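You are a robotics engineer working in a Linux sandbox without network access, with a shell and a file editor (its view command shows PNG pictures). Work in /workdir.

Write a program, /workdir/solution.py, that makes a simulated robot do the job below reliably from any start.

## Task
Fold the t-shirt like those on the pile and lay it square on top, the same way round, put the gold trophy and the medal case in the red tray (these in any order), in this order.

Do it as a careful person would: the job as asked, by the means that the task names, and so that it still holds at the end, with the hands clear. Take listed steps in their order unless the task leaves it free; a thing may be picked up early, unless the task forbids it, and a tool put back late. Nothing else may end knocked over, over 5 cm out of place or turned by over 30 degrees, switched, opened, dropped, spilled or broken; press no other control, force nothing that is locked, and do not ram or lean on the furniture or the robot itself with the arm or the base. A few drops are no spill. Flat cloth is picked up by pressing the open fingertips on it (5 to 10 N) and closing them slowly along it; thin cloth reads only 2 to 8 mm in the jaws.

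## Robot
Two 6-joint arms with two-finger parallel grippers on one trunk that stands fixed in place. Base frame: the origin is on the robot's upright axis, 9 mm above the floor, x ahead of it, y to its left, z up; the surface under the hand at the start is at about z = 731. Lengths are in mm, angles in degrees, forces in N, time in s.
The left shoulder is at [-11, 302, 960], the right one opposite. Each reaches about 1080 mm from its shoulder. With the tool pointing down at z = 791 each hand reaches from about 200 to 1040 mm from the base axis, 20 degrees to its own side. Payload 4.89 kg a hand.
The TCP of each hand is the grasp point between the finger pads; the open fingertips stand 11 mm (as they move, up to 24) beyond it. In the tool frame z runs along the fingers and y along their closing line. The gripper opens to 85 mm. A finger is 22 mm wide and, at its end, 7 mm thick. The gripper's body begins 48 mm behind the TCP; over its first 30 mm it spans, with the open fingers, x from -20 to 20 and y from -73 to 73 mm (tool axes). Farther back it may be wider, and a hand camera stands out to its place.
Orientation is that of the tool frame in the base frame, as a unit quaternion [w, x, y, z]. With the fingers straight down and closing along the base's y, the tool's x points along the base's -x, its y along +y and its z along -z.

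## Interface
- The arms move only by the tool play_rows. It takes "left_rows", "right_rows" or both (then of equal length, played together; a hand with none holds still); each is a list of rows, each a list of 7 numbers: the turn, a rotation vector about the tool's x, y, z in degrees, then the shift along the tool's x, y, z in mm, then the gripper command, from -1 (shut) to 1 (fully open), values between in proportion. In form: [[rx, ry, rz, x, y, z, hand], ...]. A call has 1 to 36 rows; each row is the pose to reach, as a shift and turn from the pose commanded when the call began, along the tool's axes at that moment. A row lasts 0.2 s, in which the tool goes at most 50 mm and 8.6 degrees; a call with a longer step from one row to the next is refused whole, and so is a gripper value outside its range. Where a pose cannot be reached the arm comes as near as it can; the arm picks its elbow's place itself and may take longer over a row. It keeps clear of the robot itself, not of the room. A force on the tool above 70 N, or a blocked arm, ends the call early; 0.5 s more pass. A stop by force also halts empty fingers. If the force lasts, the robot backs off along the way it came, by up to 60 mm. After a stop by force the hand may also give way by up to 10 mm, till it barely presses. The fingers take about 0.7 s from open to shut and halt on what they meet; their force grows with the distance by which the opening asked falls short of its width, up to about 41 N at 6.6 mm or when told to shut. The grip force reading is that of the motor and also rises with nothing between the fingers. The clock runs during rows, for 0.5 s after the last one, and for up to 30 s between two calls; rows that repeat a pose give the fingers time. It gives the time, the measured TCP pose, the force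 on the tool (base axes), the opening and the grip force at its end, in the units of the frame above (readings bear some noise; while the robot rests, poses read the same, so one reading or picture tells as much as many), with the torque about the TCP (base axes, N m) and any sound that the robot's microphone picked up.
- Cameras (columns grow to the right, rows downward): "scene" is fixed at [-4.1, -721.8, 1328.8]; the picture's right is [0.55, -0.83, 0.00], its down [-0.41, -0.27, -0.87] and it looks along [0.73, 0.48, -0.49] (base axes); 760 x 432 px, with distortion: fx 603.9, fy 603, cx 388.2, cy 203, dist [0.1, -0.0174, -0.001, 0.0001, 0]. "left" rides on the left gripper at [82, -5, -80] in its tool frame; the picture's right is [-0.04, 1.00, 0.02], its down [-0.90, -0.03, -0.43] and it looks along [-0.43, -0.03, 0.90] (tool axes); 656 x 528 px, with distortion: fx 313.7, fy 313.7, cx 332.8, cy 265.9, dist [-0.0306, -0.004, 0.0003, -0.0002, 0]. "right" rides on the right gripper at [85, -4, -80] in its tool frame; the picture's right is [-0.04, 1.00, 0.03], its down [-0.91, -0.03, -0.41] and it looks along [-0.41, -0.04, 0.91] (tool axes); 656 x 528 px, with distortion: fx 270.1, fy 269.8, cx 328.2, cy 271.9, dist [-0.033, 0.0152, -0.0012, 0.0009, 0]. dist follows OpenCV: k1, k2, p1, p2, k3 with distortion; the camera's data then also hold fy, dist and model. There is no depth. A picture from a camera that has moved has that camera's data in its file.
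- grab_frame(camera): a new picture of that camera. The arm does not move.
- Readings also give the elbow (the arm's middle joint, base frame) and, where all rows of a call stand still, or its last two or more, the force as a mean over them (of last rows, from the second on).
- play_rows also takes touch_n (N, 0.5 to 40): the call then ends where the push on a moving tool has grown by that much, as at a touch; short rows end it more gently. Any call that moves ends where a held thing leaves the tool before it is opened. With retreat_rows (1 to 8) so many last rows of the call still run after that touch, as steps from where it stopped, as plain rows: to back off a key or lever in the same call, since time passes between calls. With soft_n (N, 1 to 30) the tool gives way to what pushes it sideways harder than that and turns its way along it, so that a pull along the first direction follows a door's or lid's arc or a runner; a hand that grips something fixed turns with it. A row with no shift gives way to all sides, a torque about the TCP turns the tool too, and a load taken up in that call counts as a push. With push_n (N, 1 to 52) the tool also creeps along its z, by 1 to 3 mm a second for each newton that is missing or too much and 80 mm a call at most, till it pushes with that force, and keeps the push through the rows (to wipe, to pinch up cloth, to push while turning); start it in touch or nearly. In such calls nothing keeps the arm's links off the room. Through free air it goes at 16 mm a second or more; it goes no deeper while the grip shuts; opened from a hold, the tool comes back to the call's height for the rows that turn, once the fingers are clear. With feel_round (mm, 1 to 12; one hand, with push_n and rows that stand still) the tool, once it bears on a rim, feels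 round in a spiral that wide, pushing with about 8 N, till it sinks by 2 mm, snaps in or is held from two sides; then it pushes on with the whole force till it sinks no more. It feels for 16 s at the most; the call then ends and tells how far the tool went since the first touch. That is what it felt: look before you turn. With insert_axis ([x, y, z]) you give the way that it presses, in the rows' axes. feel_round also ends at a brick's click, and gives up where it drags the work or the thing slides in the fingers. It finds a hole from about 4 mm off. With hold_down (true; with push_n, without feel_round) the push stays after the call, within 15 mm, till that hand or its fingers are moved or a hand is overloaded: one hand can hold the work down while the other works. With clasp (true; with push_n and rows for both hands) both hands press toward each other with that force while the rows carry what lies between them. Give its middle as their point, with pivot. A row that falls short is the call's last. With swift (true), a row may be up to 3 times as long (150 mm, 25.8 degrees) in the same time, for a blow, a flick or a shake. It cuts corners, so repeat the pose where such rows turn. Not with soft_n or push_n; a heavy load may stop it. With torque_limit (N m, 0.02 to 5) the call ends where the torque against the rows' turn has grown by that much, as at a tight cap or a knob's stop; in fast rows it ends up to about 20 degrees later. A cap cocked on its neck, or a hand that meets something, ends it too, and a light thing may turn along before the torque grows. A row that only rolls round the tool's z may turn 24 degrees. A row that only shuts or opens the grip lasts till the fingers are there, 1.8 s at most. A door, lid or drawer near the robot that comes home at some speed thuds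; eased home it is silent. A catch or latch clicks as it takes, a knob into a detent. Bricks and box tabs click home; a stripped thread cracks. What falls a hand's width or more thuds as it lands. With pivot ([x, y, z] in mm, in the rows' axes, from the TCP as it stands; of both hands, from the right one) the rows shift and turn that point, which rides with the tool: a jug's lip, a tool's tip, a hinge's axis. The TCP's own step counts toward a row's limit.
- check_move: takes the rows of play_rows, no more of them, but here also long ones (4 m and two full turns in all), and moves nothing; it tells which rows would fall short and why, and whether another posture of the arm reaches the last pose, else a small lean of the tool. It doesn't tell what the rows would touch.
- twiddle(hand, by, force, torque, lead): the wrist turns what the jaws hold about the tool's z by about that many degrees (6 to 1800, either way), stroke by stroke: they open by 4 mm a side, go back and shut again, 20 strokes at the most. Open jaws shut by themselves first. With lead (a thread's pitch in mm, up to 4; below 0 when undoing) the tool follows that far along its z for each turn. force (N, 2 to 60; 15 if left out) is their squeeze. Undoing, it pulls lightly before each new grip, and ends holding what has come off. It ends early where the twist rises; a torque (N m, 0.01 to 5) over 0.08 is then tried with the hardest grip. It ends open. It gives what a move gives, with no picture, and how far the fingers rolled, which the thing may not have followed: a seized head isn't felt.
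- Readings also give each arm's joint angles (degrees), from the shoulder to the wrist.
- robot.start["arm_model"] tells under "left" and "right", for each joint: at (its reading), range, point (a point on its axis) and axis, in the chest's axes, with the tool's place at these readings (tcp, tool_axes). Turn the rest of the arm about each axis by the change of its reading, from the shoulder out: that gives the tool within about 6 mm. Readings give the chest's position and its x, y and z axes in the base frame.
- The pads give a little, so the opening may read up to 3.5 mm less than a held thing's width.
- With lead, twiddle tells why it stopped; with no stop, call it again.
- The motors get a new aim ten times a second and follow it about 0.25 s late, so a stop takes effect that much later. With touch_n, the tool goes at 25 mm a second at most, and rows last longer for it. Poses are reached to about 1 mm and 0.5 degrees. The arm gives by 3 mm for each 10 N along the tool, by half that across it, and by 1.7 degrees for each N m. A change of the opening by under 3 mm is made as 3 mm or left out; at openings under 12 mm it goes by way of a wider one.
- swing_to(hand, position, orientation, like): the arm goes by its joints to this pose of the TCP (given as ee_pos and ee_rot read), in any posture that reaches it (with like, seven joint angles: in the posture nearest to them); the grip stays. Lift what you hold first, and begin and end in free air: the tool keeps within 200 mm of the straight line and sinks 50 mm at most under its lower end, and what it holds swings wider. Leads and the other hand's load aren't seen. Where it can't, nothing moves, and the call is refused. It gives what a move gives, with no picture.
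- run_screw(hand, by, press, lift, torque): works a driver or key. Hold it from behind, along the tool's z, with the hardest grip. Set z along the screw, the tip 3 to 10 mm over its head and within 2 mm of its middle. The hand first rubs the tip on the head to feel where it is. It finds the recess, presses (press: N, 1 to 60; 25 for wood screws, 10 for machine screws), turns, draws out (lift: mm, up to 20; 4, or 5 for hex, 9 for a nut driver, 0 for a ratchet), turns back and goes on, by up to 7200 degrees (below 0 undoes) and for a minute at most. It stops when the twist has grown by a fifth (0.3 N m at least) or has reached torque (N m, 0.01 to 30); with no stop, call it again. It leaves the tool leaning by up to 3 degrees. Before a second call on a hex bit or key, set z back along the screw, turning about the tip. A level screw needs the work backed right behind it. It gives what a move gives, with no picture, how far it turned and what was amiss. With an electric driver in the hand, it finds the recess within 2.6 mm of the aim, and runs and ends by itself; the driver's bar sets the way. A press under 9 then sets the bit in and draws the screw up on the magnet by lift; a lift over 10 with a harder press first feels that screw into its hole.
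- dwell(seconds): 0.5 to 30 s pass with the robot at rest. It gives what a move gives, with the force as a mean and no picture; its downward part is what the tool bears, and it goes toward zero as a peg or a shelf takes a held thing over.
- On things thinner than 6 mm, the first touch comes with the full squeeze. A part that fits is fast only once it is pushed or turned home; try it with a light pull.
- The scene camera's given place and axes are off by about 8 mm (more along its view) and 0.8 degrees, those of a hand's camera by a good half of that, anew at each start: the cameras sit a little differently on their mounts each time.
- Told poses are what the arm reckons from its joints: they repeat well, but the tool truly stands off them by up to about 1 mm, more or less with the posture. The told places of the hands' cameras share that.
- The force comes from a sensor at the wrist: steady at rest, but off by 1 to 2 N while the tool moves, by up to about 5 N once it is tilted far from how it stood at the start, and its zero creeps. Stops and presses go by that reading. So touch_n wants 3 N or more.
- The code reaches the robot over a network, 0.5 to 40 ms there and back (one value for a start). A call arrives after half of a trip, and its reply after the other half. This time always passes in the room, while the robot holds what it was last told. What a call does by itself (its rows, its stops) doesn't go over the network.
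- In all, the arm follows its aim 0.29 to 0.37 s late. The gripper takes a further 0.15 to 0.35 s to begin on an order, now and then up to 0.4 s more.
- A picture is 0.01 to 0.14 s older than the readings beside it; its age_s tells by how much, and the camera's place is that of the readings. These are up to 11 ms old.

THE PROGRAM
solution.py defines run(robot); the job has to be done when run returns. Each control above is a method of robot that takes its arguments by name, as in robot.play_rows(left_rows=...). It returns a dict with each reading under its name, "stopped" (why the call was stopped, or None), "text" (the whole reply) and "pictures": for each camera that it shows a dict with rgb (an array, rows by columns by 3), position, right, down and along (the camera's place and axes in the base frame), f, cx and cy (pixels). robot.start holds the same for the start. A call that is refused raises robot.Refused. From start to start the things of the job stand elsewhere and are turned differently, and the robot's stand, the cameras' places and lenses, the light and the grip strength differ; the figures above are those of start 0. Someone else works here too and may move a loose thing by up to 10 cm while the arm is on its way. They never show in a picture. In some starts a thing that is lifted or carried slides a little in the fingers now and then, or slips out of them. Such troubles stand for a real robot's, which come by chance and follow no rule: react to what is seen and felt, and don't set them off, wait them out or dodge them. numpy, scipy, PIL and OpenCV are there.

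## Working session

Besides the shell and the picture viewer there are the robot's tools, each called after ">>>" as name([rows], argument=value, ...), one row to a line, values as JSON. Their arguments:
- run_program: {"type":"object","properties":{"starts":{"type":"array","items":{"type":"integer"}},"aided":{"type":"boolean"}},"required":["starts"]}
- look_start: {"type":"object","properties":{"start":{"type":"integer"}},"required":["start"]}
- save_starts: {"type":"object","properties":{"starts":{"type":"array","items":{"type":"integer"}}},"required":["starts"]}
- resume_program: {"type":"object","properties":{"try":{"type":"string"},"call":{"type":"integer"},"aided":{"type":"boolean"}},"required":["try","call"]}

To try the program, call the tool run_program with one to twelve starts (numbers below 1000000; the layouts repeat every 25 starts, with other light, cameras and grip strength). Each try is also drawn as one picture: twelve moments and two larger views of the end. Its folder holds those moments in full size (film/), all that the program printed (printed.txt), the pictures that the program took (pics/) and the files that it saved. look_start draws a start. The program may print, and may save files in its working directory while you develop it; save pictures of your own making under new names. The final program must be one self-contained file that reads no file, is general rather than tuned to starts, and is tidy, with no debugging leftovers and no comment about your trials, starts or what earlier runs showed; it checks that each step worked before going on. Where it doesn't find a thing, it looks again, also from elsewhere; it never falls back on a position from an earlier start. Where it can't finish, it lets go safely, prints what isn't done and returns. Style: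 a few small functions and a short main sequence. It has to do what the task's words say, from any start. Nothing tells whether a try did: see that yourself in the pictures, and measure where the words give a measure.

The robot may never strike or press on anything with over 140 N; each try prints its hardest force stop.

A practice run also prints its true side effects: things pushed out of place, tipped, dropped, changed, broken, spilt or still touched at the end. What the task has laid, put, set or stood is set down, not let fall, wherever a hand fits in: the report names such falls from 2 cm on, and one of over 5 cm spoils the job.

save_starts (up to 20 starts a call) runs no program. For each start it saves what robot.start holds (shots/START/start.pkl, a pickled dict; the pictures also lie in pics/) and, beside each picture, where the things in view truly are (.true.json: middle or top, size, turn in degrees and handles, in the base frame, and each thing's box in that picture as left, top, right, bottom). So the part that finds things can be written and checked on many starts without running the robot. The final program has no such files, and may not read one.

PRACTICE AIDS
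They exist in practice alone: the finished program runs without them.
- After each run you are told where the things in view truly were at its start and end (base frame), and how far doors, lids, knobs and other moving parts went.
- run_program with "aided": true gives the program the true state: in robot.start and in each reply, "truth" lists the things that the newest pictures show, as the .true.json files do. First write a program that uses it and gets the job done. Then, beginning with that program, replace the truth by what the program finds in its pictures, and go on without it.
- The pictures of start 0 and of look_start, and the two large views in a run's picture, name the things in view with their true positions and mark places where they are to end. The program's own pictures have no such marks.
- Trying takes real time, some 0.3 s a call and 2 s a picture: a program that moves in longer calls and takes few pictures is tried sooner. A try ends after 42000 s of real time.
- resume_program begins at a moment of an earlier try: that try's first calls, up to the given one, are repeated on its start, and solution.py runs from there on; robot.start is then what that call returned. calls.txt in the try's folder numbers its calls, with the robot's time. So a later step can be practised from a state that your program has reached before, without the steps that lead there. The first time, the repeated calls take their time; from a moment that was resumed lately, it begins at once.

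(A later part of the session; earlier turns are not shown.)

View /workdir/v/m.jpg

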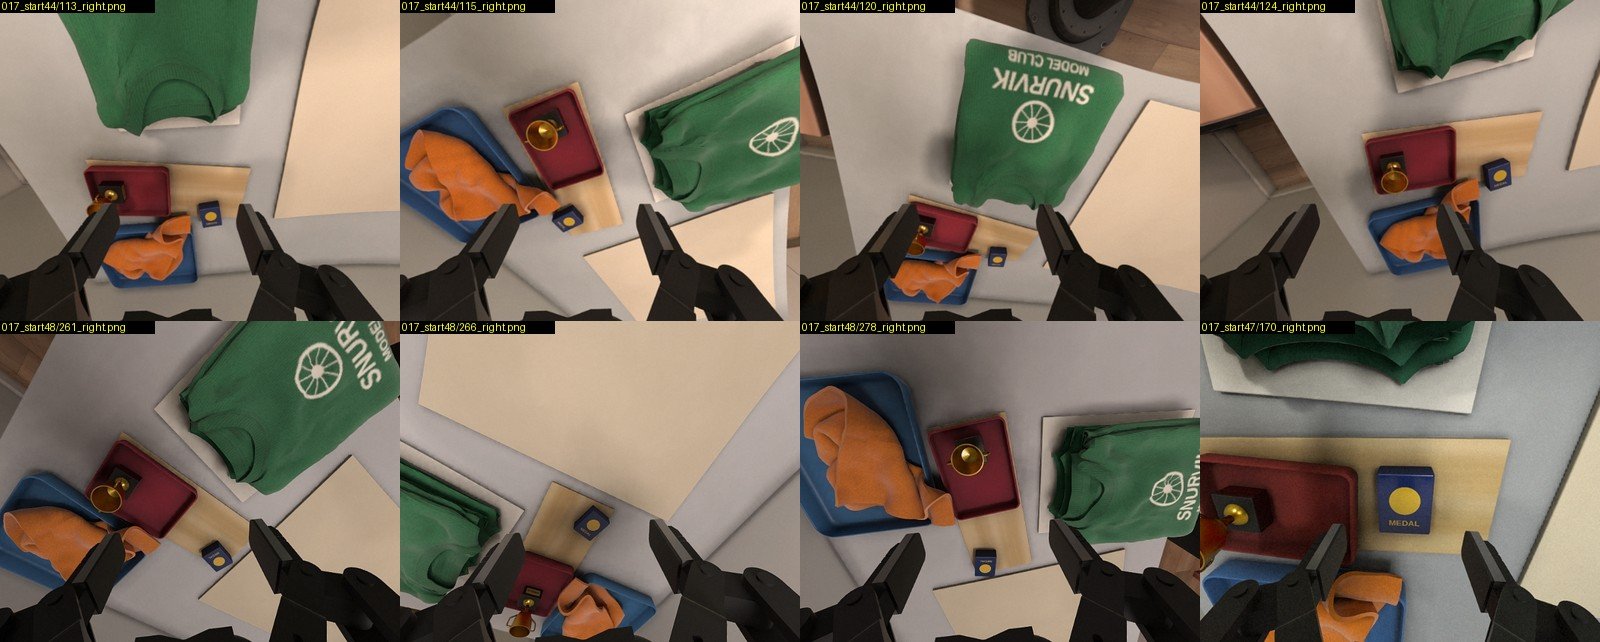

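```bash
cd /workdir/dev && cat build.sh && cat p_head.py p_motion.py p_vision.py
```

```text
#!/bin/sh
# build.sh [extra files]: debug build;  build.sh final: clean build
cd /workdir/dev; P="p_head.py p_motion.py p_vision.py p_shape.py p_look.py p_cloth.py p_find.py p_prize.py"
if [ "$1" = final ]; then cat $P | grep -v '# debug$' > ../solution.py; else cat $P "$@" x_log.py > ../solution.py; fi
cd .. && python3 -c "import solution" && python3 dev/lint.py && wc -l solution.py
"""Folds a t-shirt onto its pile, then puts a trophy and a medal case into a tray."""
from collections import namedtuple

import cv2
import numpy as np
from scipy.ndimage import gaussian_filter1d, map_coordinates, median_filter
from scipy.optimize import least_squares
from scipy.spatial import cKDTree
from scipy.spatial.transform import Rotation as Rot

HANDS = ("left", "right")
OPEN = 85.0                      # the widest opening of the jaws
TIP = 24.0                       # how far the shut fingertips stand beyond the TCP
ARM = 800.0                      # the usable stretch of upper arm and forearm
ELBOW_ROOM = 290.0               # how far the wrist has to stay from its arm's upright axis
WRIST = (133.0, 100.0, 242.0)    # the wrist's three links, out to the TCP
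TABLE = 745.0                    # the rough height of the work, till it has been felt
CLOTH = 3.0                      # the height of the flat shirt's outline over the board
PILE_RIM = 31.0                  # the height of the pile's outline over the board
PILE_TOP = 10.0                  # the height of its top over that outline
CARRY = 36.0                     # how high a prize is lifted to clear the tray's rim
TROPHY = 68.0                    # about how tall the trophy is

# Half the outline of a spread t-shirt, from the hem's middle to the neck; x runs toward the neck.
HALF_SHIRT = np.array([(-227, 0), (-227, 167), (32, 169), (21, 204), (110, 259), (167, 171), (210, 69),
                       (223, 52), (211, 24), (208, 0)], float)

# ---------------------------------------------------------------- moving

class Trouble(Exception):
    """A step that could not be done."""


Pose = namedtuple("Pose", "tip rot gap")    # the shut fingertips' place, the tool's turn, the opening


class Frame:
    """A level frame: an origin in the base frame and a turn about the upright."""

    def __init__(self, origin, yaw):
        self.origin, self.yaw = np.array(origin, float), yaw
        self.turn = Rot.from_euler("z", yaw, degrees=True)

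    def point(self, x, y, z=0.0):
        return self.origin + self.turn.apply([x, y, z])

    def local(self, points):
        return (np.asarray(points)[..., :2] - self.origin[:2]) @ self.turn.as_matrix()[:2, :2]

    def moved(self, x, y, yaw=0.0, z=0.0):
        return Frame(self.point(x, y, z), self.yaw + yaw)

    def pose(self, x, y, z, gap, yaw=0.0, lean=(0.0, 0.0)):
        """Fingers down at this point; the wrist leans toward the level vector lean, in degrees."""
        tilt = Rot.from_rotvec([-lean[1], lean[0], 0], degrees=True)
        return Pose(self.point(x, y, z), self.turn * tilt * Rot.from_euler("yz", [180, yaw], degrees=True), gap)


def tcp(pose):
    return pose.tip - pose.rot.apply([0, 0, TIP])


def between(a, b, share):
    turn = Rot.from_rotvec((a.rot.inv() * b.rot).as_rotvec() * share)
    return Pose(a.tip + (b.tip - a.tip) * share, a.rot * turn, a.gap + (b.gap - a.gap) * share)


def raised(pose, by):
    return pose._replace(tip=pose.tip + [0, 0, by])


def rows_needed(a, b, step):
    way = max(np.linalg.norm(tcp(a) - tcp(b)), np.linalg.norm(a.tip - b.tip))
    return 1 + int(max(way / step, np.degrees((a.rot.inv() * b.rot).magnitude()) / 8))


def turned_near(angle, wanted, period):
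    """The angle plus so many periods that it comes nearest to the wanted one."""
    return angle + period * round((wanted - angle) / period)


class Rig:
    """The robot, driven by fingertip poses in the base frame."""

    def __init__(self, robot):
        self.robot, self.state = robot, robot.start
        self.gap = {hand: self.opening(hand) for hand in HANDS}
        self.fix = {hand: np.zeros(6) for hand in HANDS}
        self.base = {hand: np.add(robot.start["arm_model"][hand]["point"][0], robot.start["chest position"])
                     for hand in HANDS}

    def opening(self, hand):
        return self.state[hand + "_opening"]

    def pose(self, hand):
        rot = Rot.from_quat(np.roll(self.state[hand + "_ee_rot"], -1))
        return Pose(self.state[hand + "_ee_pos"] + rot.apply([0, 0, TIP]), rot, self.gap[hand])

    def picture(self, hand):
        return remounted(self.robot.grab_frame(camera=hand)["pictures"][hand], self.fix[hand])

    def reaches(self, hand, pose):
        """Whether the pose puts the wrist neither too far from the arm's base nor too close to it."""
        along = pose.rot.apply([0, 0, 1])
        wrist = tcp(pose) - WRIST[2] * along - self.base[hand]
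        if np.hypot(*wrist[:2]) < ELBOW_ROOM:
            return False
        offset = WRIST[0] * np.sign(self.base[hand][1])
        heading = np.arctan2(wrist[1], wrist[0]) + np.arcsin(offset / np.hypot(*wrist[:2]))
        across = np.array([-np.sin(heading), np.cos(heading), 0])
        link = np.cross(along, across)
        return np.linalg.norm(wrist + offset * across - WRIST[1] * link / np.linalg.norm(link)) < ARM

    def in_reach(self, hand, pose, level=False):
        """The pose, leant as far as the arm's reach needs; with level, both fingertips stay level."""
        axis = np.cross([0, 0, 1], self.base[hand] - pose.tip)
        axis *= np.sign(np.linalg.norm(axis) - (ARM + ELBOW_ROOM) / 2)
        if level:
            closing = pose.rot.apply([0, 1, 0])
            axis = closing * np.sign(closing @ axis)
        for lean in range(32):
            leant = pose._replace(rot=Rot.from_rotvec(axis / np.linalg.norm(axis) * lean, degrees=True) * pose.rot)
            if self.reaches(hand, leant):
                break
        return leant

    def rows(self, hand, poses):
        now = self.pose(hand)
        back = now.rot.inv()
        return [np.r_[(back * p.rot).as_rotvec(degrees=True), back.apply(tcp(p) - tcp(now)),
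                      np.clip(2 * p.gap / OPEN - 1, -1, 1)].tolist() for p in poses]

    def move(self, ways, step=46.0, **how):
        """Takes the hands through their poses together, a row or more for each. Tells whether they got through."""
        paths = {hand: [self.pose(hand)] for hand in ways}
        for aims in zip(*ways.values()):
            legs = {hand: (paths[hand][-1], self.in_reach(hand, aim)) for hand, aim in zip(ways, aims)}
            count = max(rows_needed(a, b, step) for a, b in legs.values())
            for hand, (a, b) in legs.items():
                paths[hand] += [between(a, b, (i + 1) / count) for i in range(count)]
        for first in range(1, max(map(len, paths.values())), 36):
            parts = {hand: path[first:first + 36] for hand, path in paths.items()}
            self.state = self.robot.play_rows(**{hand + "_rows": self.rows(hand, parts[hand]) for hand in ways}, **how)
            if self.state["stopped"] or "out of reach" in self.state["text"]:
                return False
            self.gap.update({hand: part[-1].gap for hand, part in parts.items()})
        return True

    def travel(self, aims):
        """Takes the hands up over all that stands on the table, across, and down to these poses."""
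        def high(pose):
            return raised(pose, max(0.0, TABLE + 120 - pose.tip[2]))

        def way(hand):
            now, aim = self.pose(hand), aims[hand]
            return [aim] * 3 if np.hypot(*(now.tip - aim.tip)[:2]) < 50 else [high(now), high(aim), aim]

        return (self.move({hand: way(hand) for hand in aims})
                or all([self.move({hand: way(hand)}) for hand in [*aims, *aims]][len(aims):]))

    def lift(self, hands, by, step=20.0):
        return self.move({hand: [raised(self.pose(hand), by)] for hand in hands}, step)

    def press(self, hands, force):
        """Lowers the hands till they touch, then lets them bear down with this force."""
        for hand in hands:
            if self.move({hand: [raised(self.pose(hand), -60)]}, step=4.5, touch_n=3):
                raise Trouble("nothing is felt under the fingers")
        self.move({hand: [self.pose(hand)] * 6 for hand in hands}, push_n=force)

# ---------------------------------------------------------------- seeing

def camera_axes(pic):
    return np.stack([pic["right"], pic["down"], pic["along"]], 1)


def remounted(pic, fix):
    """The picture with its camera shifted (mm) and turned (degrees) along the camera's own axes."""
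    axes = camera_axes(pic)
    right, down, along = (axes @ Rot.from_rotvec(fix[3:], degrees=True).as_matrix()).T
    return dict(pic, position=pic["position"] + axes @ fix[:3], right=right, down=down, along=along)


def to_pixels(pic, points):
    x, y, z = np.moveaxis((points - pic["position"]) @ camera_axes(pic), -1, 0)
    x, y = x / np.maximum(z, 1), y / np.maximum(z, 1)
    k1, k2, p1, p2, k3 = pic["dist"]
    r = np.minimum(x * x + y * y, 3.5)
    gain = 1 + r * (k1 + r * (k2 + r * k3))
    return np.stack([pic["cx"] + pic["f"] * (x * gain + 2 * p1 * x * y + p2 * (r + 2 * x * x)),
                     pic["cy"] + pic["fy"] * (y * gain + 2 * p2 * x * y + p1 * (r + 2 * y * y))], -1)


def to_rays(pic, pixels):
    lens = np.array([[pic["f"], 0, pic["cx"]], [0, pic["fy"], pic["cy"]], [0, 0, 1]])
    flat = cv2.undistortPoints(np.array(pixels, float).reshape(-1, 1, 2), lens, np.array(pic["dist"]))
    return np.c_[flat[:, 0], np.ones(len(flat))] @ camera_axes(pic).T


def to_plane(pic, pixels, z):
    rays = to_rays(pic, pixels)
    reach = (z - pic["position"][2]) / np.minimum(rays[:, 2:], -0.05)
    return (pic["position"] + rays * reach)[:, :2]


def balanced(pic):
    """The picture's colours as shares of those of its palest parts."""
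    rgb = cv2.GaussianBlur(pic["rgb"].astype(np.float32), (0, 0), 0.8)
    some = rgb[::4, ::4].reshape(-1, 3)
    return rgb / (some[some.min(1) >= np.percentile(some.min(1), 75)].mean(0) + 1)


def top_view(pic, frame, half):
    """Red, green and blue on the frame's plane, a pixel for a millimetre; columns run along x, rows along y."""
    y, x = np.mgrid[-half:half + 1, -half:half + 1]
    spots = frame.origin + np.stack([x, y, 0 * x], -1) @ frame.turn.as_matrix().T
    return cv2.split(cv2.remap(balanced(pic), np.float32(to_pixels(pic, spots)), None, cv2.INTER_LINEAR))


def cloth_mask(pic):
    """The green cloth, at twice the picture's resolution."""
    r, g, b = cv2.split(cv2.resize(balanced(pic), None, fx=2, fy=2))
    mask = (g - r > 0.17 * g + 0.02) & (g - b > 0.06 * g + 0.01)
    mask = cv2.morphologyEx(np.uint8(mask), cv2.MORPH_OPEN, np.ones((3, 3), np.uint8))
    return cv2.morphologyEx(mask, cv2.MORPH_CLOSE, cv2.getStructuringElement(cv2.MORPH_ELLIPSE, (13, 13)))


def cloth_outlines(pic):
    """The outlines of the larger green patches, in pixels."""
    found = cv2.findContours(cloth_mask(pic), cv2.RETR_EXTERNAL, cv2.CHAIN_APPROX_NONE)[0]
    return [sharpened(pic, gaussian_filter1d(c[:, 0] / 2 - 0.25, 3, axis=0, mode="wrap")[::2])
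            for c in found if cv2.contourArea(c) > 6000]


def sharpened(pic, outline):
    """The outline, moved to where the picture's red rises most steeply from the cloth outward."""
    along = np.roll(outline, -2, 0) - np.roll(outline, 2, 0)
    out = along[:, ::-1] * [-1, 1] / (np.hypot(*along.T)[:, None] + 1e-9)
    steps = np.arange(-3, 3.1, 0.5)
    spots = outline[:, None] + out[:, None] * steps[:, None]
    red = map_coordinates(pic["rgb"][..., 0].astype(float), spots.T[::-1], order=1, mode="nearest").T
    rise = np.clip(np.gradient(red, axis=1), 0, None) ** 3 + 1
    return outline + out * gaussian_filter1d(rise @ steps / rise.sum(1), 1, mode="wrap")[:, None]


def depth_in(outline, point):
    """How far the point lies inside the outline; below zero, outside."""
    return cv2.pointPolygonTest(np.float32(outline), (float(point[0]), float(point[1])), True)


def nearest_outline(pic, point):
    """The outline (pixels) of the green patch that lies at this point, or close by."""
    def depth(outline):
        return depth_in(to_plane(pic, outline, point[2]), point)
    return max((outline for outline in cloth_outlines(pic) if depth(outline) > -150), key=depth, default=None)


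def off_line(points, line):
    """The signed distances of points from a closed line that is given as dense points."""
    index = cKDTree(line).query(points)[1]
    along = line[(index + 2) % len(line)] - line[index - 2]
    gap = points - line[index]
    return (gap[:, 0] * along[:, 1] - gap[:, 1] * along[:, 0]) / (np.hypot(*along.T) + 1e-9)


def calibrate(views, z):
    """The cameras' mounting errors that make all views of an outline at the height z agree."""
    def misfit(v, slack):
        fixes = dict(zip(HANDS, v.reshape(2, 6)))
        lines = [to_plane(remounted(pic, fixes[hand]), outline, z) for hand, pic, outline in views]
        gaps = np.concatenate([off_line(line[keep][::4], lines[0]) for line, keep in zip(lines[1:], clear[1:])])
        return np.r_[0.5 * gaps / np.sqrt(1 + (gaps / slack) ** 2), v / ([3, 3, 6, 0.3, 0.3, 0.3] * 2)]

    clear = [in_clear_view(pic, outline) for _, pic, outline in views]
    v = np.zeros(12)
    for slack in (10, 3, 1.2):
        v = least_squares(misfit, v, args=(slack,), x_scale="jac", max_nfev=15).x
    return dict(zip(HANDS, v.reshape(2, 6)))


def in_clear_view(pic, pixels):
    """Which pixels lie neither at the picture's rim nor at something black, such as a finger."""
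    black = cv2.blur(pic["rgb"].max(2), (3, 3)) < 0.4 * np.percentile(pic["rgb"], 85)
    black = cv2.erode(np.uint8(black & (cloth_mask(pic)[::2, ::2] == 0)), np.ones((3, 3), np.uint8))
    black[[0, -1]] = black[:, [0, -1]] = 1
    column, row = np.clip(pixels, 0, np.array(black.shape[::-1]) - 1).astype(int).T
    return cv2.dilate(black, np.ones((11, 11), np.uint8))[row, column] == 0
```

```bash
cd /workdir/dev && cat p_shape.py p_look.py
```

```text
# ---------------------------------------------------------------- the shirt's shape

def dense(corners, spacing=3.0):
    """Evenly spaced points along a closed line."""
    ring = np.r_[corners, corners[:1]]
    run = np.r_[0, np.cumsum(np.hypot(*np.diff(ring, axis=0).T))]
    return np.stack([np.interp(np.arange(0, run[-1], spacing), run, c) for c in ring.T], 1)


SHIRT = dense(np.r_[HALF_SHIRT, HALF_SHIRT[-2:0:-1] * [1, -1]], 6.0)


def fit_pattern(pattern, outline, guesses):
    """The frame that lays most of the pattern on the outline, and the share of it that then does."""
    tree = cKDTree(dense(outline, 1.0))

    def misses(v):
        return tree.query(v[:2] + pattern @ Frame([0, 0, 0], v[2]).turn.as_matrix()[:2, :2].T)[0]

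    def settle(guess):
        v = np.r_[guess.origin[:2], guess.yaw]
        for slack in (20, 6, 3):
            v = least_squares(misses, v, loss="cauchy", f_scale=slack, x_scale=[1, 1, 0.3], max_nfev=20).x
        return v

    v = max(map(settle, guesses), key=lambda v: np.mean(misses(v) < 5))
    return Frame([*v[:2], guesses[0].origin[2]], v[2]), np.mean(misses(v) < 5)


def fit_box(outline, z):
    """The middle frame and the half sizes of a roughly oblong outline; x is the axis that points ahead."""
    points = dense(outline)
    chords = np.roll(points, -12, 0) - points
    angles = np.degrees(np.arctan2(chords[:, 1], chords[:, 0]))
    yaw = np.degrees(np.angle(np.exp(4j * np.radians(angles)).sum())) / 4
    for slack in (12, 8, 8):
        off = (angles - yaw + 45) % 90 - 45
        yaw += np.average(off, weights=np.exp(-(off / slack) ** 2))
    frame = Frame([*points.mean(0), z], yaw)
    x, y = frame.local(points).T
    right, left = np.percentile(y[abs(x) < 0.3 * np.ptp(x)], [20, 80])
    return frame.moved((x.max() + x.min()) / 2, (left + right) / 2), np.array([np.ptp(x), left - right]) / 2

# ---------------------------------------------------------------- looking round

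Sight = namedtuple("Sight", "frame half outline", defaults=[None])    # a thing's middle, half sizes and outline


def viewpoint(frame, height, slant=8.0):
    """The pose in which the hand's camera has a free view of the frame's origin, so many degrees off upright."""
    back = (height + 114) * np.tan(np.radians(slant)) - 70
    return frame.pose(-back, 0, height, OPEN, 0, (max(16 - slant, 0), 0))


def aside(hand, spot):
    """Where the other hand waits while this one works at the spot."""
    other, side = ("right", -1) if hand == "left" else ("left", 1)
    return {other: Frame([520, side * max(400, side * spot.origin[1] + 380), TABLE], 0).pose(0, 0, 260, OPEN)}


def search(rig, hand, name, finder, spot, height, slant=8.0):
    """Looks at the spot, and from elsewhere if need be, till finder has its thing in the middle of the view."""
    detours = [(0, 0, 50), (0, 0, -50), (-130, 0, 0), (0, 170, 30), (0, -170, -30), (70, 0, 0), (0, 0, 90)]
    aim, seen = spot, None
    for _ in range(11):
        rig.travel({hand: viewpoint(aim, height, slant), **aside(hand, aim)})
        found = finder(rig.picture(hand), aim)
        seen = found or seen
        middle = found and spot.origin + np.clip(found.frame.origin - spot.origin, (-200, -300, 0), (130, 300, 0))
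        if found and np.hypot(*aim.local(middle)) > 0.17 * height:
            aim = Frame(middle, np.clip(aim.yaw, -50, 50))
        elif not found and detours:
            x, y, yaw = detours.pop(0)
            aim = Frame(spot.origin + [x, y, 0], yaw)
        else:
            break
    if not seen:
        raise Trouble(f"the {name} can't be found")
    return seen


def find_cloth(pic, spot):
    """The green patch at the spot, whose height is taken for that of its outline."""
    pixels = nearest_outline(pic, spot.origin)
    if pixels is not None:
        outline = to_plane(pic, pixels, spot.origin[2])
        return Sight(*fit_box(outline, spot.origin[2]), outline)


def see_shirt(rig, spot, thickness=CLOTH, height=400):
    """The shirt on the board; its frame lies in the board's top."""
    sight = search(rig, "left", "t-shirt", find_cloth, spot.moved(0, 0, z=thickness), height)
    return sight._replace(frame=sight.frame.moved(0, 0, z=-thickness))


def survey(rig):
    """Finds the shirt, feels the board's height through it and trues the hands' cameras on its outline."""
    spot = see_shirt(rig, Frame([*rig.pose("left").tip[:2], TABLE], 0)).frame
    views = []
    for hand, x, y, yaw, height in (("left", 0, 0, 0, 416), ("left", 0, 0, -80, 376), ("left", -50, 120, 60, 266),
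                                    ("right", -40, -60, 60, 356), ("right", -60, -200, -10, 296)):
        rig.travel({hand: viewpoint(spot.moved(x, y, yaw), height), **aside(hand, spot)})
        pic = rig.picture(hand)
        views.append((hand, pic, nearest_outline(pic, spot.origin)))
    rig.travel({"right": spot.pose(-60, 0, 30, 42)})
    rig.press(["right"], 5)
    height = rig.pose("right").tip[2]
    rig.lift(["right"], 60)
    rig.fix = calibrate([view for view in views if view[2] is not None], height + CLOTH)
    return Frame([*spot.origin[:2], height], spot.yaw)
```

```bash
cd /workdir/dev && cat p_cloth.py
```

```text
# ---------------------------------------------------------------- handling cloth

Grip = namedtuple("Grip", "frame yaw")    # where the inner finger goes, x toward the cloth's edge; the tool's turn


def shoulder_grips(neck, splay):
    """Grips on both sides of the neck, with the cameras outward and the jaws splayed toward the corners."""
    return {hand: Grip(neck.moved(0, 72 * side), (splay - 90) * side) for hand, side in zip(HANDS, (1, -1))}


def pinch(rig, grips, gap, lean=0.0, thinnest=1.0):
    """Gathers the cloth toward the inner fingers. Tells whether all hands hold it, and lets go if not."""
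    jaws = {hand: grip.frame.moved(0, 0, turned_near(grip.yaw + 90, 0, 180)) for hand, grip in grips.items()}
    ready = {hand: rig.in_reach(hand, jaws[hand].pose(gap / 2, 0, 8, gap, 90 * np.sign(grip.yaw), (lean, 0)), True)
             for hand, grip in grips.items()}
    if not rig.travel({hand: raised(pose, 20) for hand, pose in ready.items()}):
        raise Trouble("the hands can't get at the t-shirt")
    rig.press(grips, 6)
    rig.move({hand: [Pose(rig.pose(hand).tip - grips[hand].frame.turn.apply([shut * gap / 2, 0, 0]), pose.rot,
                          gap * (1 - shut)) for shut in np.minimum(np.arange(9) / 6, 1)]
              for hand, pose in ready.items()}, push_n=6)
    if min(map(rig.opening, grips)) >= thinnest:
        return True
    rig.move({hand: [raised(pose, 3)] * 4 + [raised(pose, 60)] for hand, pose in ready.items()})
    return False


def let_go(frame, yaw, lean, sweep):
    """Poses that open the fingers at the frame and raise them, sweeping the loose edge out along -x."""
    steps = [(0, 3)] * 3 + [(0.4, 8), (0.7, 19), (0.95, 43), (1, 83)]
    return [frame.pose(-sweep * share, 0, z, 22, yaw, (lean, 0)) for share, z in steps]


def fold_over(rig, grips, spans, z, rows):
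    """Takes the held edge over in an arch, each hand by its span, and lets go of it at the height z."""
    def arch(grip, span):
        way = [grip.frame.pose(-span * (0.375 * (1 - np.cos(np.pi * u)) + 0.25 * u), 0,
                               0.35 * span * np.sin(np.pi * u) + 2 + (z - 2) * u, 0, grip.yaw, (-35 * u, 0))
               for u in np.arange(1, rows + 1) / rows]
        return way + let_go(grip.frame.moved(-span, 0, z=z), grip.yaw, -35, 32)
    follow_through(rig, {hand: arch(grip, spans[hand]) for hand, grip in grips.items()})


def follow_through(rig, ways):
    """Plays the ways to their end; after a stop, it goes on from a little further along."""
    hand = next(iter(ways))
    while ways[hand] and not rig.move(ways):
        reached = np.argmin([np.linalg.norm(pose.tip - rig.pose(hand).tip) for pose in ways[hand]])
        ways = {name: way[reached + 2:] for name, way in ways.items()}


def slide(rig, hand, start, shift, turn, gap, force):
    """Presses the fingers on the cloth at the frame start, and shifts and turns it on what it lies on."""
    if not rig.travel({hand: start.pose(0, 0, 35, gap), **aside(hand, start)}):
        raise Trouble("the hand can't get at the t-shirt")
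    rig.press([hand], force)
    tip = rig.pose(hand).tip
    way = [Frame(tip + np.r_[shift[:2], 0] * u, start.yaw + turn * u).pose(0, 0, 0, gap) for u in (0.5, 1)]
    rig.move({hand: way}, step=12, push_n=force)
    rig.lift([hand], 60)

# ---------------------------------------------------------------- folding the shirt


def brush(rig, shirt, point, heading, length):
    """Skims the shut fingers over the shirt and out past this point of it, which turns a flap back."""
    hand = "left" if point[1] > -70 else "right"
    line = shirt.moved(*point, heading)
    yaw = turned_near(90, (-30 if hand == "left" else 20) - heading, 180)
    if rig.travel({hand: line.pose(-length, 0, 25, 3, yaw), **aside(hand, line)}):
        rig.move({hand: [line.pose(-length, 0, 7, 3, yaw)]}, step=6)
        rig.move({hand: [line.pose(15, 0, 6, 3, yaw), line.pose(20, 0, 40, 3, yaw)]}, step=25)


def pull_sleeve(rig, shirt, outline, side):
    """Slides a sleeve that lies flat but out of place to where it belongs. Tells whether there was one."""
    guesses = [shirt.moved(32, 169 * side, turn * side).moved(-32, -169 * side) for turn in (-20, 0, 20, 40)]
    sleeve, fit = fit_pattern(SHIRT[SHIRT[:, 1] * side > 180], outline, guesses)
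    start, end = sleeve.moved(95, 208 * side), shirt.moved(95, 208 * side)
    shift = end.origin - start.origin
    if fit < 0.8 or np.linalg.norm(shift) < 10:
        return False
    start = Frame(start.origin, turned_near(start.yaw + 90, -90 * side, 180))
    slide(rig, "left" if side > 0 else "right", start, shift * (1 + 8 / np.linalg.norm(shift)),
          shirt.yaw - sleeve.yaw, 50, 3.5)
    return True


def spread(rig, shirt):
    """Smooths the shirt out till it fills the pattern. Gives its frame and outline."""
    brushed = []
    for attempts_left in range(6, -1, -1):
        sight = see_shirt(rig, shirt)
        guesses = [shirt] + [sight.frame.moved(x, 0, yaw) for x, yaw in ((0, -10), (0, 10), (45, 0), (-45, 0))]
        shirt, _ = fit_pattern(SHIRT, sight.outline, guesses)
        outline = shirt.local(sight.outline)
        bare = np.array([-depth_in(outline, point) for point in SHIRT])
        bare[(SHIRT[:, 0] < 0) & (bare < 45)] = 0
        worst = SHIRT[bare.argmax()]
        print('spread', shirt.origin, shirt.yaw, _, worst, bare.max())  # debug
        if bare.max() < 13 or not attempts_left:
            break
        if any(pull_sleeve(rig, shirt, sight.outline, side) for side in (1, -1)):
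            continue
        if any(np.hypot(*(worst - point)) < 60 and bare.max() > 0.85 * depth for point, depth in brushed):
            break
        near = SHIRT[(np.hypot(*(SHIRT - worst).T) < 120) & (bare > bare.max() / 2)]
        outward = (near - outline[cKDTree(outline).query(near)[1]]).sum(0)
        brush(rig, shirt, worst, np.degrees(np.arctan2(outward[1], outward[0])), max(2 * bare.max() + 30, 110))
        brushed.append((worst, bare.max()))
    if bare.max() > 90:
        raise Trouble("the t-shirt won't lie flat")
    return shirt, sight.outline


def fold_side(rig, shirt, outline, side, crease):
    """Folds the sleeve and the flank in along the crease, and again whatever then still sticks out."""
    x, y = shirt.local(outline).T
    holds = {"left": (113, 180), "right": (x[y * side > 135].min() + 24, 139)}
    for _ in range(4):
        grips = {hand: Grip(shirt.moved(x, y * side, 90 * side), -90 * side) for hand, (x, y) in holds.items()}
        held = pinch(rig, grips, 42)
        if held:
            fold_over(rig, grips, {hand: 2 * (y - crease) - 4 for hand, (_, y) in holds.items()}, 14, 14)
        outline = see_shirt(rig, shirt).outline
        shirt, _ = fit_pattern(SHIRT[(abs(SHIRT[:, 1]) < 55) | (SHIRT[:, 1] * side < 0) & (side < 0)], outline, [shirt])
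        points = shirt.local(outline) * [1, side]
        out = points[points[:, 1] > crease + 35]
        print('side', side, held, shirt.origin, shirt.yaw, _, points[:, 1].max())  # debug
        if not len(out):
            return shirt, outline
        if held:
            zones = {"left": out[out[:, 0] > 0], "right": out[out[:, 0] < -170]}
            tips = {hand: zone[zone[:, 1] > zone[:, 1].max() - 25] for hand, zone in zones.items() if len(zone)}
            holds = {hand: (tip[:, 0].mean(), tip[:, 1].max() - 28) for hand, tip in (tips or {"left": out}).items()}
    raise Trouble("a side of the t-shirt won't stay folded")


def fold_in_half(rig, shirt):
    """Lays the collar end over on the hem, which brings the chest on top."""
    for _ in range(3):
        strip, half, _ = see_shirt(rig, shirt, 6)
        print('strip', strip.origin, strip.yaw, 2 * half)  # debug
        grips = shoulder_grips(strip.moved(half[0] - 48, 0), 30)
        if pinch(rig, grips, 46):
            fold_over(rig, grips, dict.fromkeys(HANDS, 2 * half[0] - 84), 22, 18)
            return strip.moved(-half[0] / 2, 0)
    raise Trouble("the collar end can't be picked up")


def see_pack(rig, spot, pile):
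    """The folded shirt on the board, checked against the size of those on the pile."""
    pack = see_shirt(rig, spot, 12, 280)
    print('pack', pack.frame.origin, pack.frame.yaw, 2 * pack.half)  # debug
    if max(abs(pack.half - pile.half)) > 25:
        raise Trouble("the t-shirt hasn't come out at the size of those on the pile")
    return pack


def turn_round(rig, spot, pile):
    """Turns the folded shirt on the board till its collar points ahead, as those on the pile do."""
    pack = see_pack(rig, spot, pile).frame
    end = pack.moved(max(20, 430 - pack.origin[0]), np.clip(100 - pack.origin[1], -80, 0))
    slide(rig, "left", pack.moved(0, 0, 25), end.origin - pack.origin, -183, OPEN, 5)
    return end


def see_pile(rig, spot):
    pile = search(rig, "right", "pile", find_cloth, spot, 240)
    print('pile', pile.frame.origin, pile.frame.yaw, 2 * pile.half)  # debug
    return pile


def carry(grip, start, end, length):
    """A hand's way with the shirt: up till it hangs, across, and down so that it lies from near to far."""
    y, hang = start.local(grip.frame.origin)[1], length + 12
    way = [start.pose(-0.6 * length * (1 - np.cos(a)), y, hang * np.sin(a), 0, grip.yaw, (5 * np.cos(a), 0))
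           for a in np.pi / 2 * (np.arange(1, 11) / 10) ** 1.3]
    here, there = way[-1], end.pose(-length - 14, y, length - 8, 0, grip.yaw)
    way += [raised(between(here, there, (1 - np.cos(np.pi * u)) / 2), 55 * np.sin(np.pi * u) ** 0.6)
            for u in np.arange(1, 17) / 16]
    way.append(end.pose(4 - length, y, length - 9, 0, grip.yaw))
    for u in np.arange(13) / 12:
        ahead, up = (2 - u - np.sin(np.pi / 2 * u)) / 2, (1 - u + np.cos(np.pi / 2 * u)) / 2
        way.append(end.pose((30 - length) * ahead, y, 13 + (length - 25) * up, 0, grip.yaw, (30 * u, 0)))
    return way + let_go(end.moved(0, y, z=13), grip.yaw, 30, -28)


def lay_on_pile(rig, spot, pile):
    """Carries the folded shirt to the pile by shoulders and hem together, and checks that it lies square on it."""
    for bite in (62, 68, 74, 80):
        pack, half, _ = see_pack(rig, spot, pile)
        pile = see_pile(rig, pile.frame)
        start, end = pack.moved(half[0] - bite, 0), pile.frame.moved(half[0] - bite + 14, 0, z=PILE_TOP)
        grips = shoulder_grips(start, 0)
        if pinch(rig, grips, bite + 2, lean=5, thinnest=4.6):
            break
    else:
        raise Trouble("the folded t-shirt can't be picked up")
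    follow_through(rig, {hand: carry(grip, start, end, 2 * half[0] - bite) for hand, grip in grips.items()})
    both = pile.frame.local(see_pile(rig, pile.frame.moved(0, 0, z=PILE_TOP + 15)).outline)
    print('end', both.min(0), both.max(0))  # debug
    if (abs(both).max(0) - pile.half).max() > 45:
        raise Trouble("the t-shirt doesn't lie square on the pile")
    return pile


def fold_shirt(rig, board):
    """Folds the shirt and lays it on the pile, whose frame it gives."""
    pile = see_pile(rig, board.moved(-130, -440, z=PILE_RIM))
    shirt, outline = spread(rig, board)
    for side in (-1, 1):
        shirt, outline = fold_side(rig, shirt, outline, side, pile.half[1] + 2)
    pack = turn_round(rig, fold_in_half(rig, shirt), pile)
    return lay_on_pile(rig, pack, pile).frame
```

```bash
cd /workdir/dev && cat p_find.py p_prize.py; ls; ls /workdir
```

```text
# ---------------------------------------------------------------- finding the prizes and the tray

def find_oblong(pic, spot, colour, height, smallest, largest):
    """The oblong of this colour, height and size that stands near the spot; its frame's x runs along it."""
    mask = cv2.morphologyEx(np.uint8(colour(*cv2.split(balanced(pic)))), cv2.MORPH_OPEN, np.ones((3, 3), np.uint8))
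    patches = cv2.findContours(mask, cv2.RETR_EXTERNAL, cv2.CHAIN_APPROX_SIMPLE)[0]
    for patch in sorted((p for p in patches if cv2.contourArea(p) > 250), key=cv2.contourArea, reverse=True):
        foot, top = (cv2.convexHull(np.float32(to_plane(pic, patch, spot.origin[2] + z))) for z in (0, height))
        area, both = cv2.intersectConvexConvex(foot, top)
        if area < 500:
            continue
        middle, size, yaw = cv2.minAreaRect(both)
        if size[0] < size[1]:
            size, yaw = size[::-1], yaw + 90
        if area > 0.88 * np.prod(size) and np.array_equal(np.clip(size, smallest, largest), size):
            return Sight(Frame([*middle, spot.origin[2]], yaw), np.array(size) / 2)


def find_tray(pic, spot):
    def red(r, g, b):
        return (r > 1.7 * g + 0.03) & (b - g > -0.12 * r)
    return find_oblong(pic, spot, red, 21, (115, 85), (170, 135))


def find_case(pic, spot):
    def navy(r, g, b):
        return (b > 0.69 * (r + g) + 0.01) & (g < 1.6 * r + 0.02)
    return find_oblong(pic, spot, navy, 20, (46, 35), (70, 55))


def find_trophy(pic, spot):
    """The cup as a round patch of deep, glinting gold; its frame's x runs through the handles."""
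    r, g, b = top_view(pic, spot.moved(0, 0, z=TROPHY), 220)
    gold = np.float32((b < 0.42 * r - 0.01) & (g > b + 0.1 * r) & (g < 1.15 * r))
    radius = np.hypot(*np.mgrid[-32:33, -32:33])
    disc, ring = (np.float32(area) / area.sum() for area in (radius < 17, abs(radius - 24) < 5))
    glints = cv2.filter2D(g * g, -1, disc) > 1.08 * cv2.filter2D(g, -1, disc) ** 2
    alone = cv2.filter2D(gold, -1, ring) < 0.3
    _, score, _, (column, row) = cv2.minMaxLoc(cv2.filter2D(gold, -1, disc - ring) * glints * alone)
    if score > 0.58:
        spokes = np.outer(np.exp(1j * np.radians(np.arange(0, 360, 3))), np.arange(22, 27))
        around = np.stack([map_coordinates(c, [row + spokes.imag, column + spokes.real], order=1) for c in (r - b, b)])
        spikes = abs(around - median_filter(around, (1, 15, 1), mode="wrap")).sum((0, 2))
        handles = gaussian_filter1d(spikes, 2, mode="wrap").reshape(2, -1).prod(0).argmax()
        return Sight(spot.moved(column - 220, row - 220, 3 * handles), np.array([19.0, 19.0]))

# ---------------------------------------------------------------- putting the prizes away

# How each is found and from what slant, its height, the fingertips' height on it, and its end of the tray.
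Prize = namedtuple("Prize", "name find slant height hold end")
PRIZES = (Prize("gold trophy", find_trophy, 6, TROPHY, 44, -1), Prize("medal case", find_case, 32, 20, 2, 1))


def see_tray(rig, spot):
    """The tray; its frame's x points ahead and its y along the long side."""
    tray, half, _ = search(rig, "right", "red tray", find_tray, spot, 200)
    print('tray', tray.origin, tray.yaw, 2 * half)  # debug
    return Sight(Frame(tray.origin, turned_near(tray.yaw + 90, 0, 180)), half[::-1])


def has_moved(rig, finder, frame, slack):
    """Whether a glance from where the hand is shows the thing somewhere else."""
    now = finder(rig.picture("right"), frame)
    print('glance', now and frame.local(now.frame.origin))  # debug
    return bool(now) and np.hypot(*frame.local(now.frame.origin)) > slack


def pick_up(rig, prize, sight, yaw):
    """Grips the prize across its width. Gives the pose of the grip, or None if the fingers don't hold it."""
    width = 2 * sight.half[1]
    grip = rig.in_reach("right", Frame(sight.frame.origin, yaw).pose(0, 0, prize.hold + CARRY, min(width + 32, OPEN)))
    grip = raised(grip, -CARRY)
    above = raised(grip, prize.height - prize.hold + 30)
    if not rig.travel({"right": above}) or has_moved(rig, prize.find, sight.frame, 14):
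        return None
    if rig.move({"right": [grip]}, step=5, touch_n=4) or rig.pose("right").tip[2] < grip.tip[2] + 6:
        rig.move({"right": [rig.pose("right")._replace(gap=gap) for gap in (width + 20, width + 8, 0, 0, 0)]})
        if 0.6 * width < rig.opening("right") < width + 22:
            return rig.pose("right")
    rig.move({"right": [rig.pose("right")._replace(gap=grip.gap)] * 3 + [above]}, step=20)
    return None


def set_down(rig, pose):
    """Lowers what the hand holds to the pose or till it stands, lets go and rises clear of it."""
    width = rig.opening("right")
    rig.move({"right": [pose]}, step=2.5, touch_n=4)
    rig.move({"right": [rig.pose("right")._replace(gap=width + more) for more in (4, 10, 18, 18, 18)]})
    rig.lift(["right"], 80)


def carry_to_tray(rig, grip, yaw, place, tray):
    """Carries the held prize just over the tray's rim to the place; if the tray has moved, it puts it back."""
    end = Pose(np.r_[place.origin[:2], grip.tip[2] + 3], Frame([0, 0, 0], place.yaw - yaw).turn * grip.rot, 0)
    entry = end._replace(tip=np.r_[tray.frame.point(0, tray.frame.local(grip.tip)[1] / 2)[:2], end.tip[2]])
    way = [raised(pose, CARRY) for pose in (grip, between(grip, end, 0.6)._replace(tip=entry.tip), end)]
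    rig.move({"right": way}, step=20)
    if rig.opening("right") < 15:
        rig.lift(["right"], 80)
    elif has_moved(rig, find_tray, tray.frame, 20):
        rig.move({"right": way[::-1]}, step=20)
        set_down(rig, grip)
    else:
        set_down(rig, end)


def put_in_tray(rig, prize, spot):
    """Puts the prize in its end of the tray, and tries again till it is seen there. Gives the tray's frame."""
    for _ in range(6):
        tray = see_tray(rig, spot)
        spot = tray.frame
        sight = search(rig, "right", prize.name, prize.find, spot.moved(0, 100), 160, prize.slant)
        print(prize.name, sight.frame.origin, sight.frame.yaw, 2 * sight.half)  # debug
        if all(abs(spot.local(sight.frame.origin)) < tray.half - 18):
            return spot
        place = spot.moved(0, prize.end * (tray.half[1] / 2 - 2), -45 * (1 + prize.end))
        yaw = turned_near(sight.frame.yaw, spot.yaw - 12 * (1 + prize.end), 180)
        grip = pick_up(rig, prize, sight, yaw)
        if grip:
            carry_to_tray(rig, grip, yaw, place, tray)
    raise Trouble(f"the {prize.name} isn't seen in the tray")

# ---------------------------------------------------------------- the job


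def stand_clear(rig):
    """Sets down whatever a hand still holds, and takes both hands up and away."""
    for hand in HANDS:
        if rig.gap[hand] == 0 and rig.opening(hand) > 1:
            rig.move({hand: [raised(rig.pose(hand), min(0, TABLE + 20 - rig.pose(hand).tip[2]))]}, step=5, touch_n=4)
            rig.move({hand: [rig.pose(hand)._replace(gap=rig.opening(hand) + 20)] * 4})
    middle = Frame([0, 0, 0], 0)
    rig.travel({**aside("left", middle), **aside("right", middle)})


def run(robot):
    rig = Rig(robot)
    to_do = ["fold the t-shirt onto the pile"] + [f"put the {prize.name} in the tray" for prize in PRIZES]
    try:
        board = survey(rig)
        spot = fold_shirt(rig, board).moved(220, -80, z=-PILE_RIM)
        to_do.pop(0)
        for prize in PRIZES:
            spot = put_in_tray(rig, prize, spot)
            to_do.pop(0)
    except (Trouble, robot.Refused) as trouble:
        print(f"Stopped, as {trouble}. Not done: {'; '.join(to_do)}.")
    stand_clear(rig)
build.sh
e1.py
e10.py
e2.py
e3.py
e4.py
e5.py
e6.py
e7.py
e8.py
e9.py
lib0.py
lint.py
logs.py
mont.py
o9.npy
p_cloth.py
p_find.py
p_head.py
p_look.py
p_motion.py
p_prize.py
p_shape.py
p_vision.py
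patch.py
show.py
stages.py
t_cal.py
t_prize.py
truth.py
vis.py
x_common.py
x_log.py
dev
pics
runs
shots
solution.py
start0
v
```

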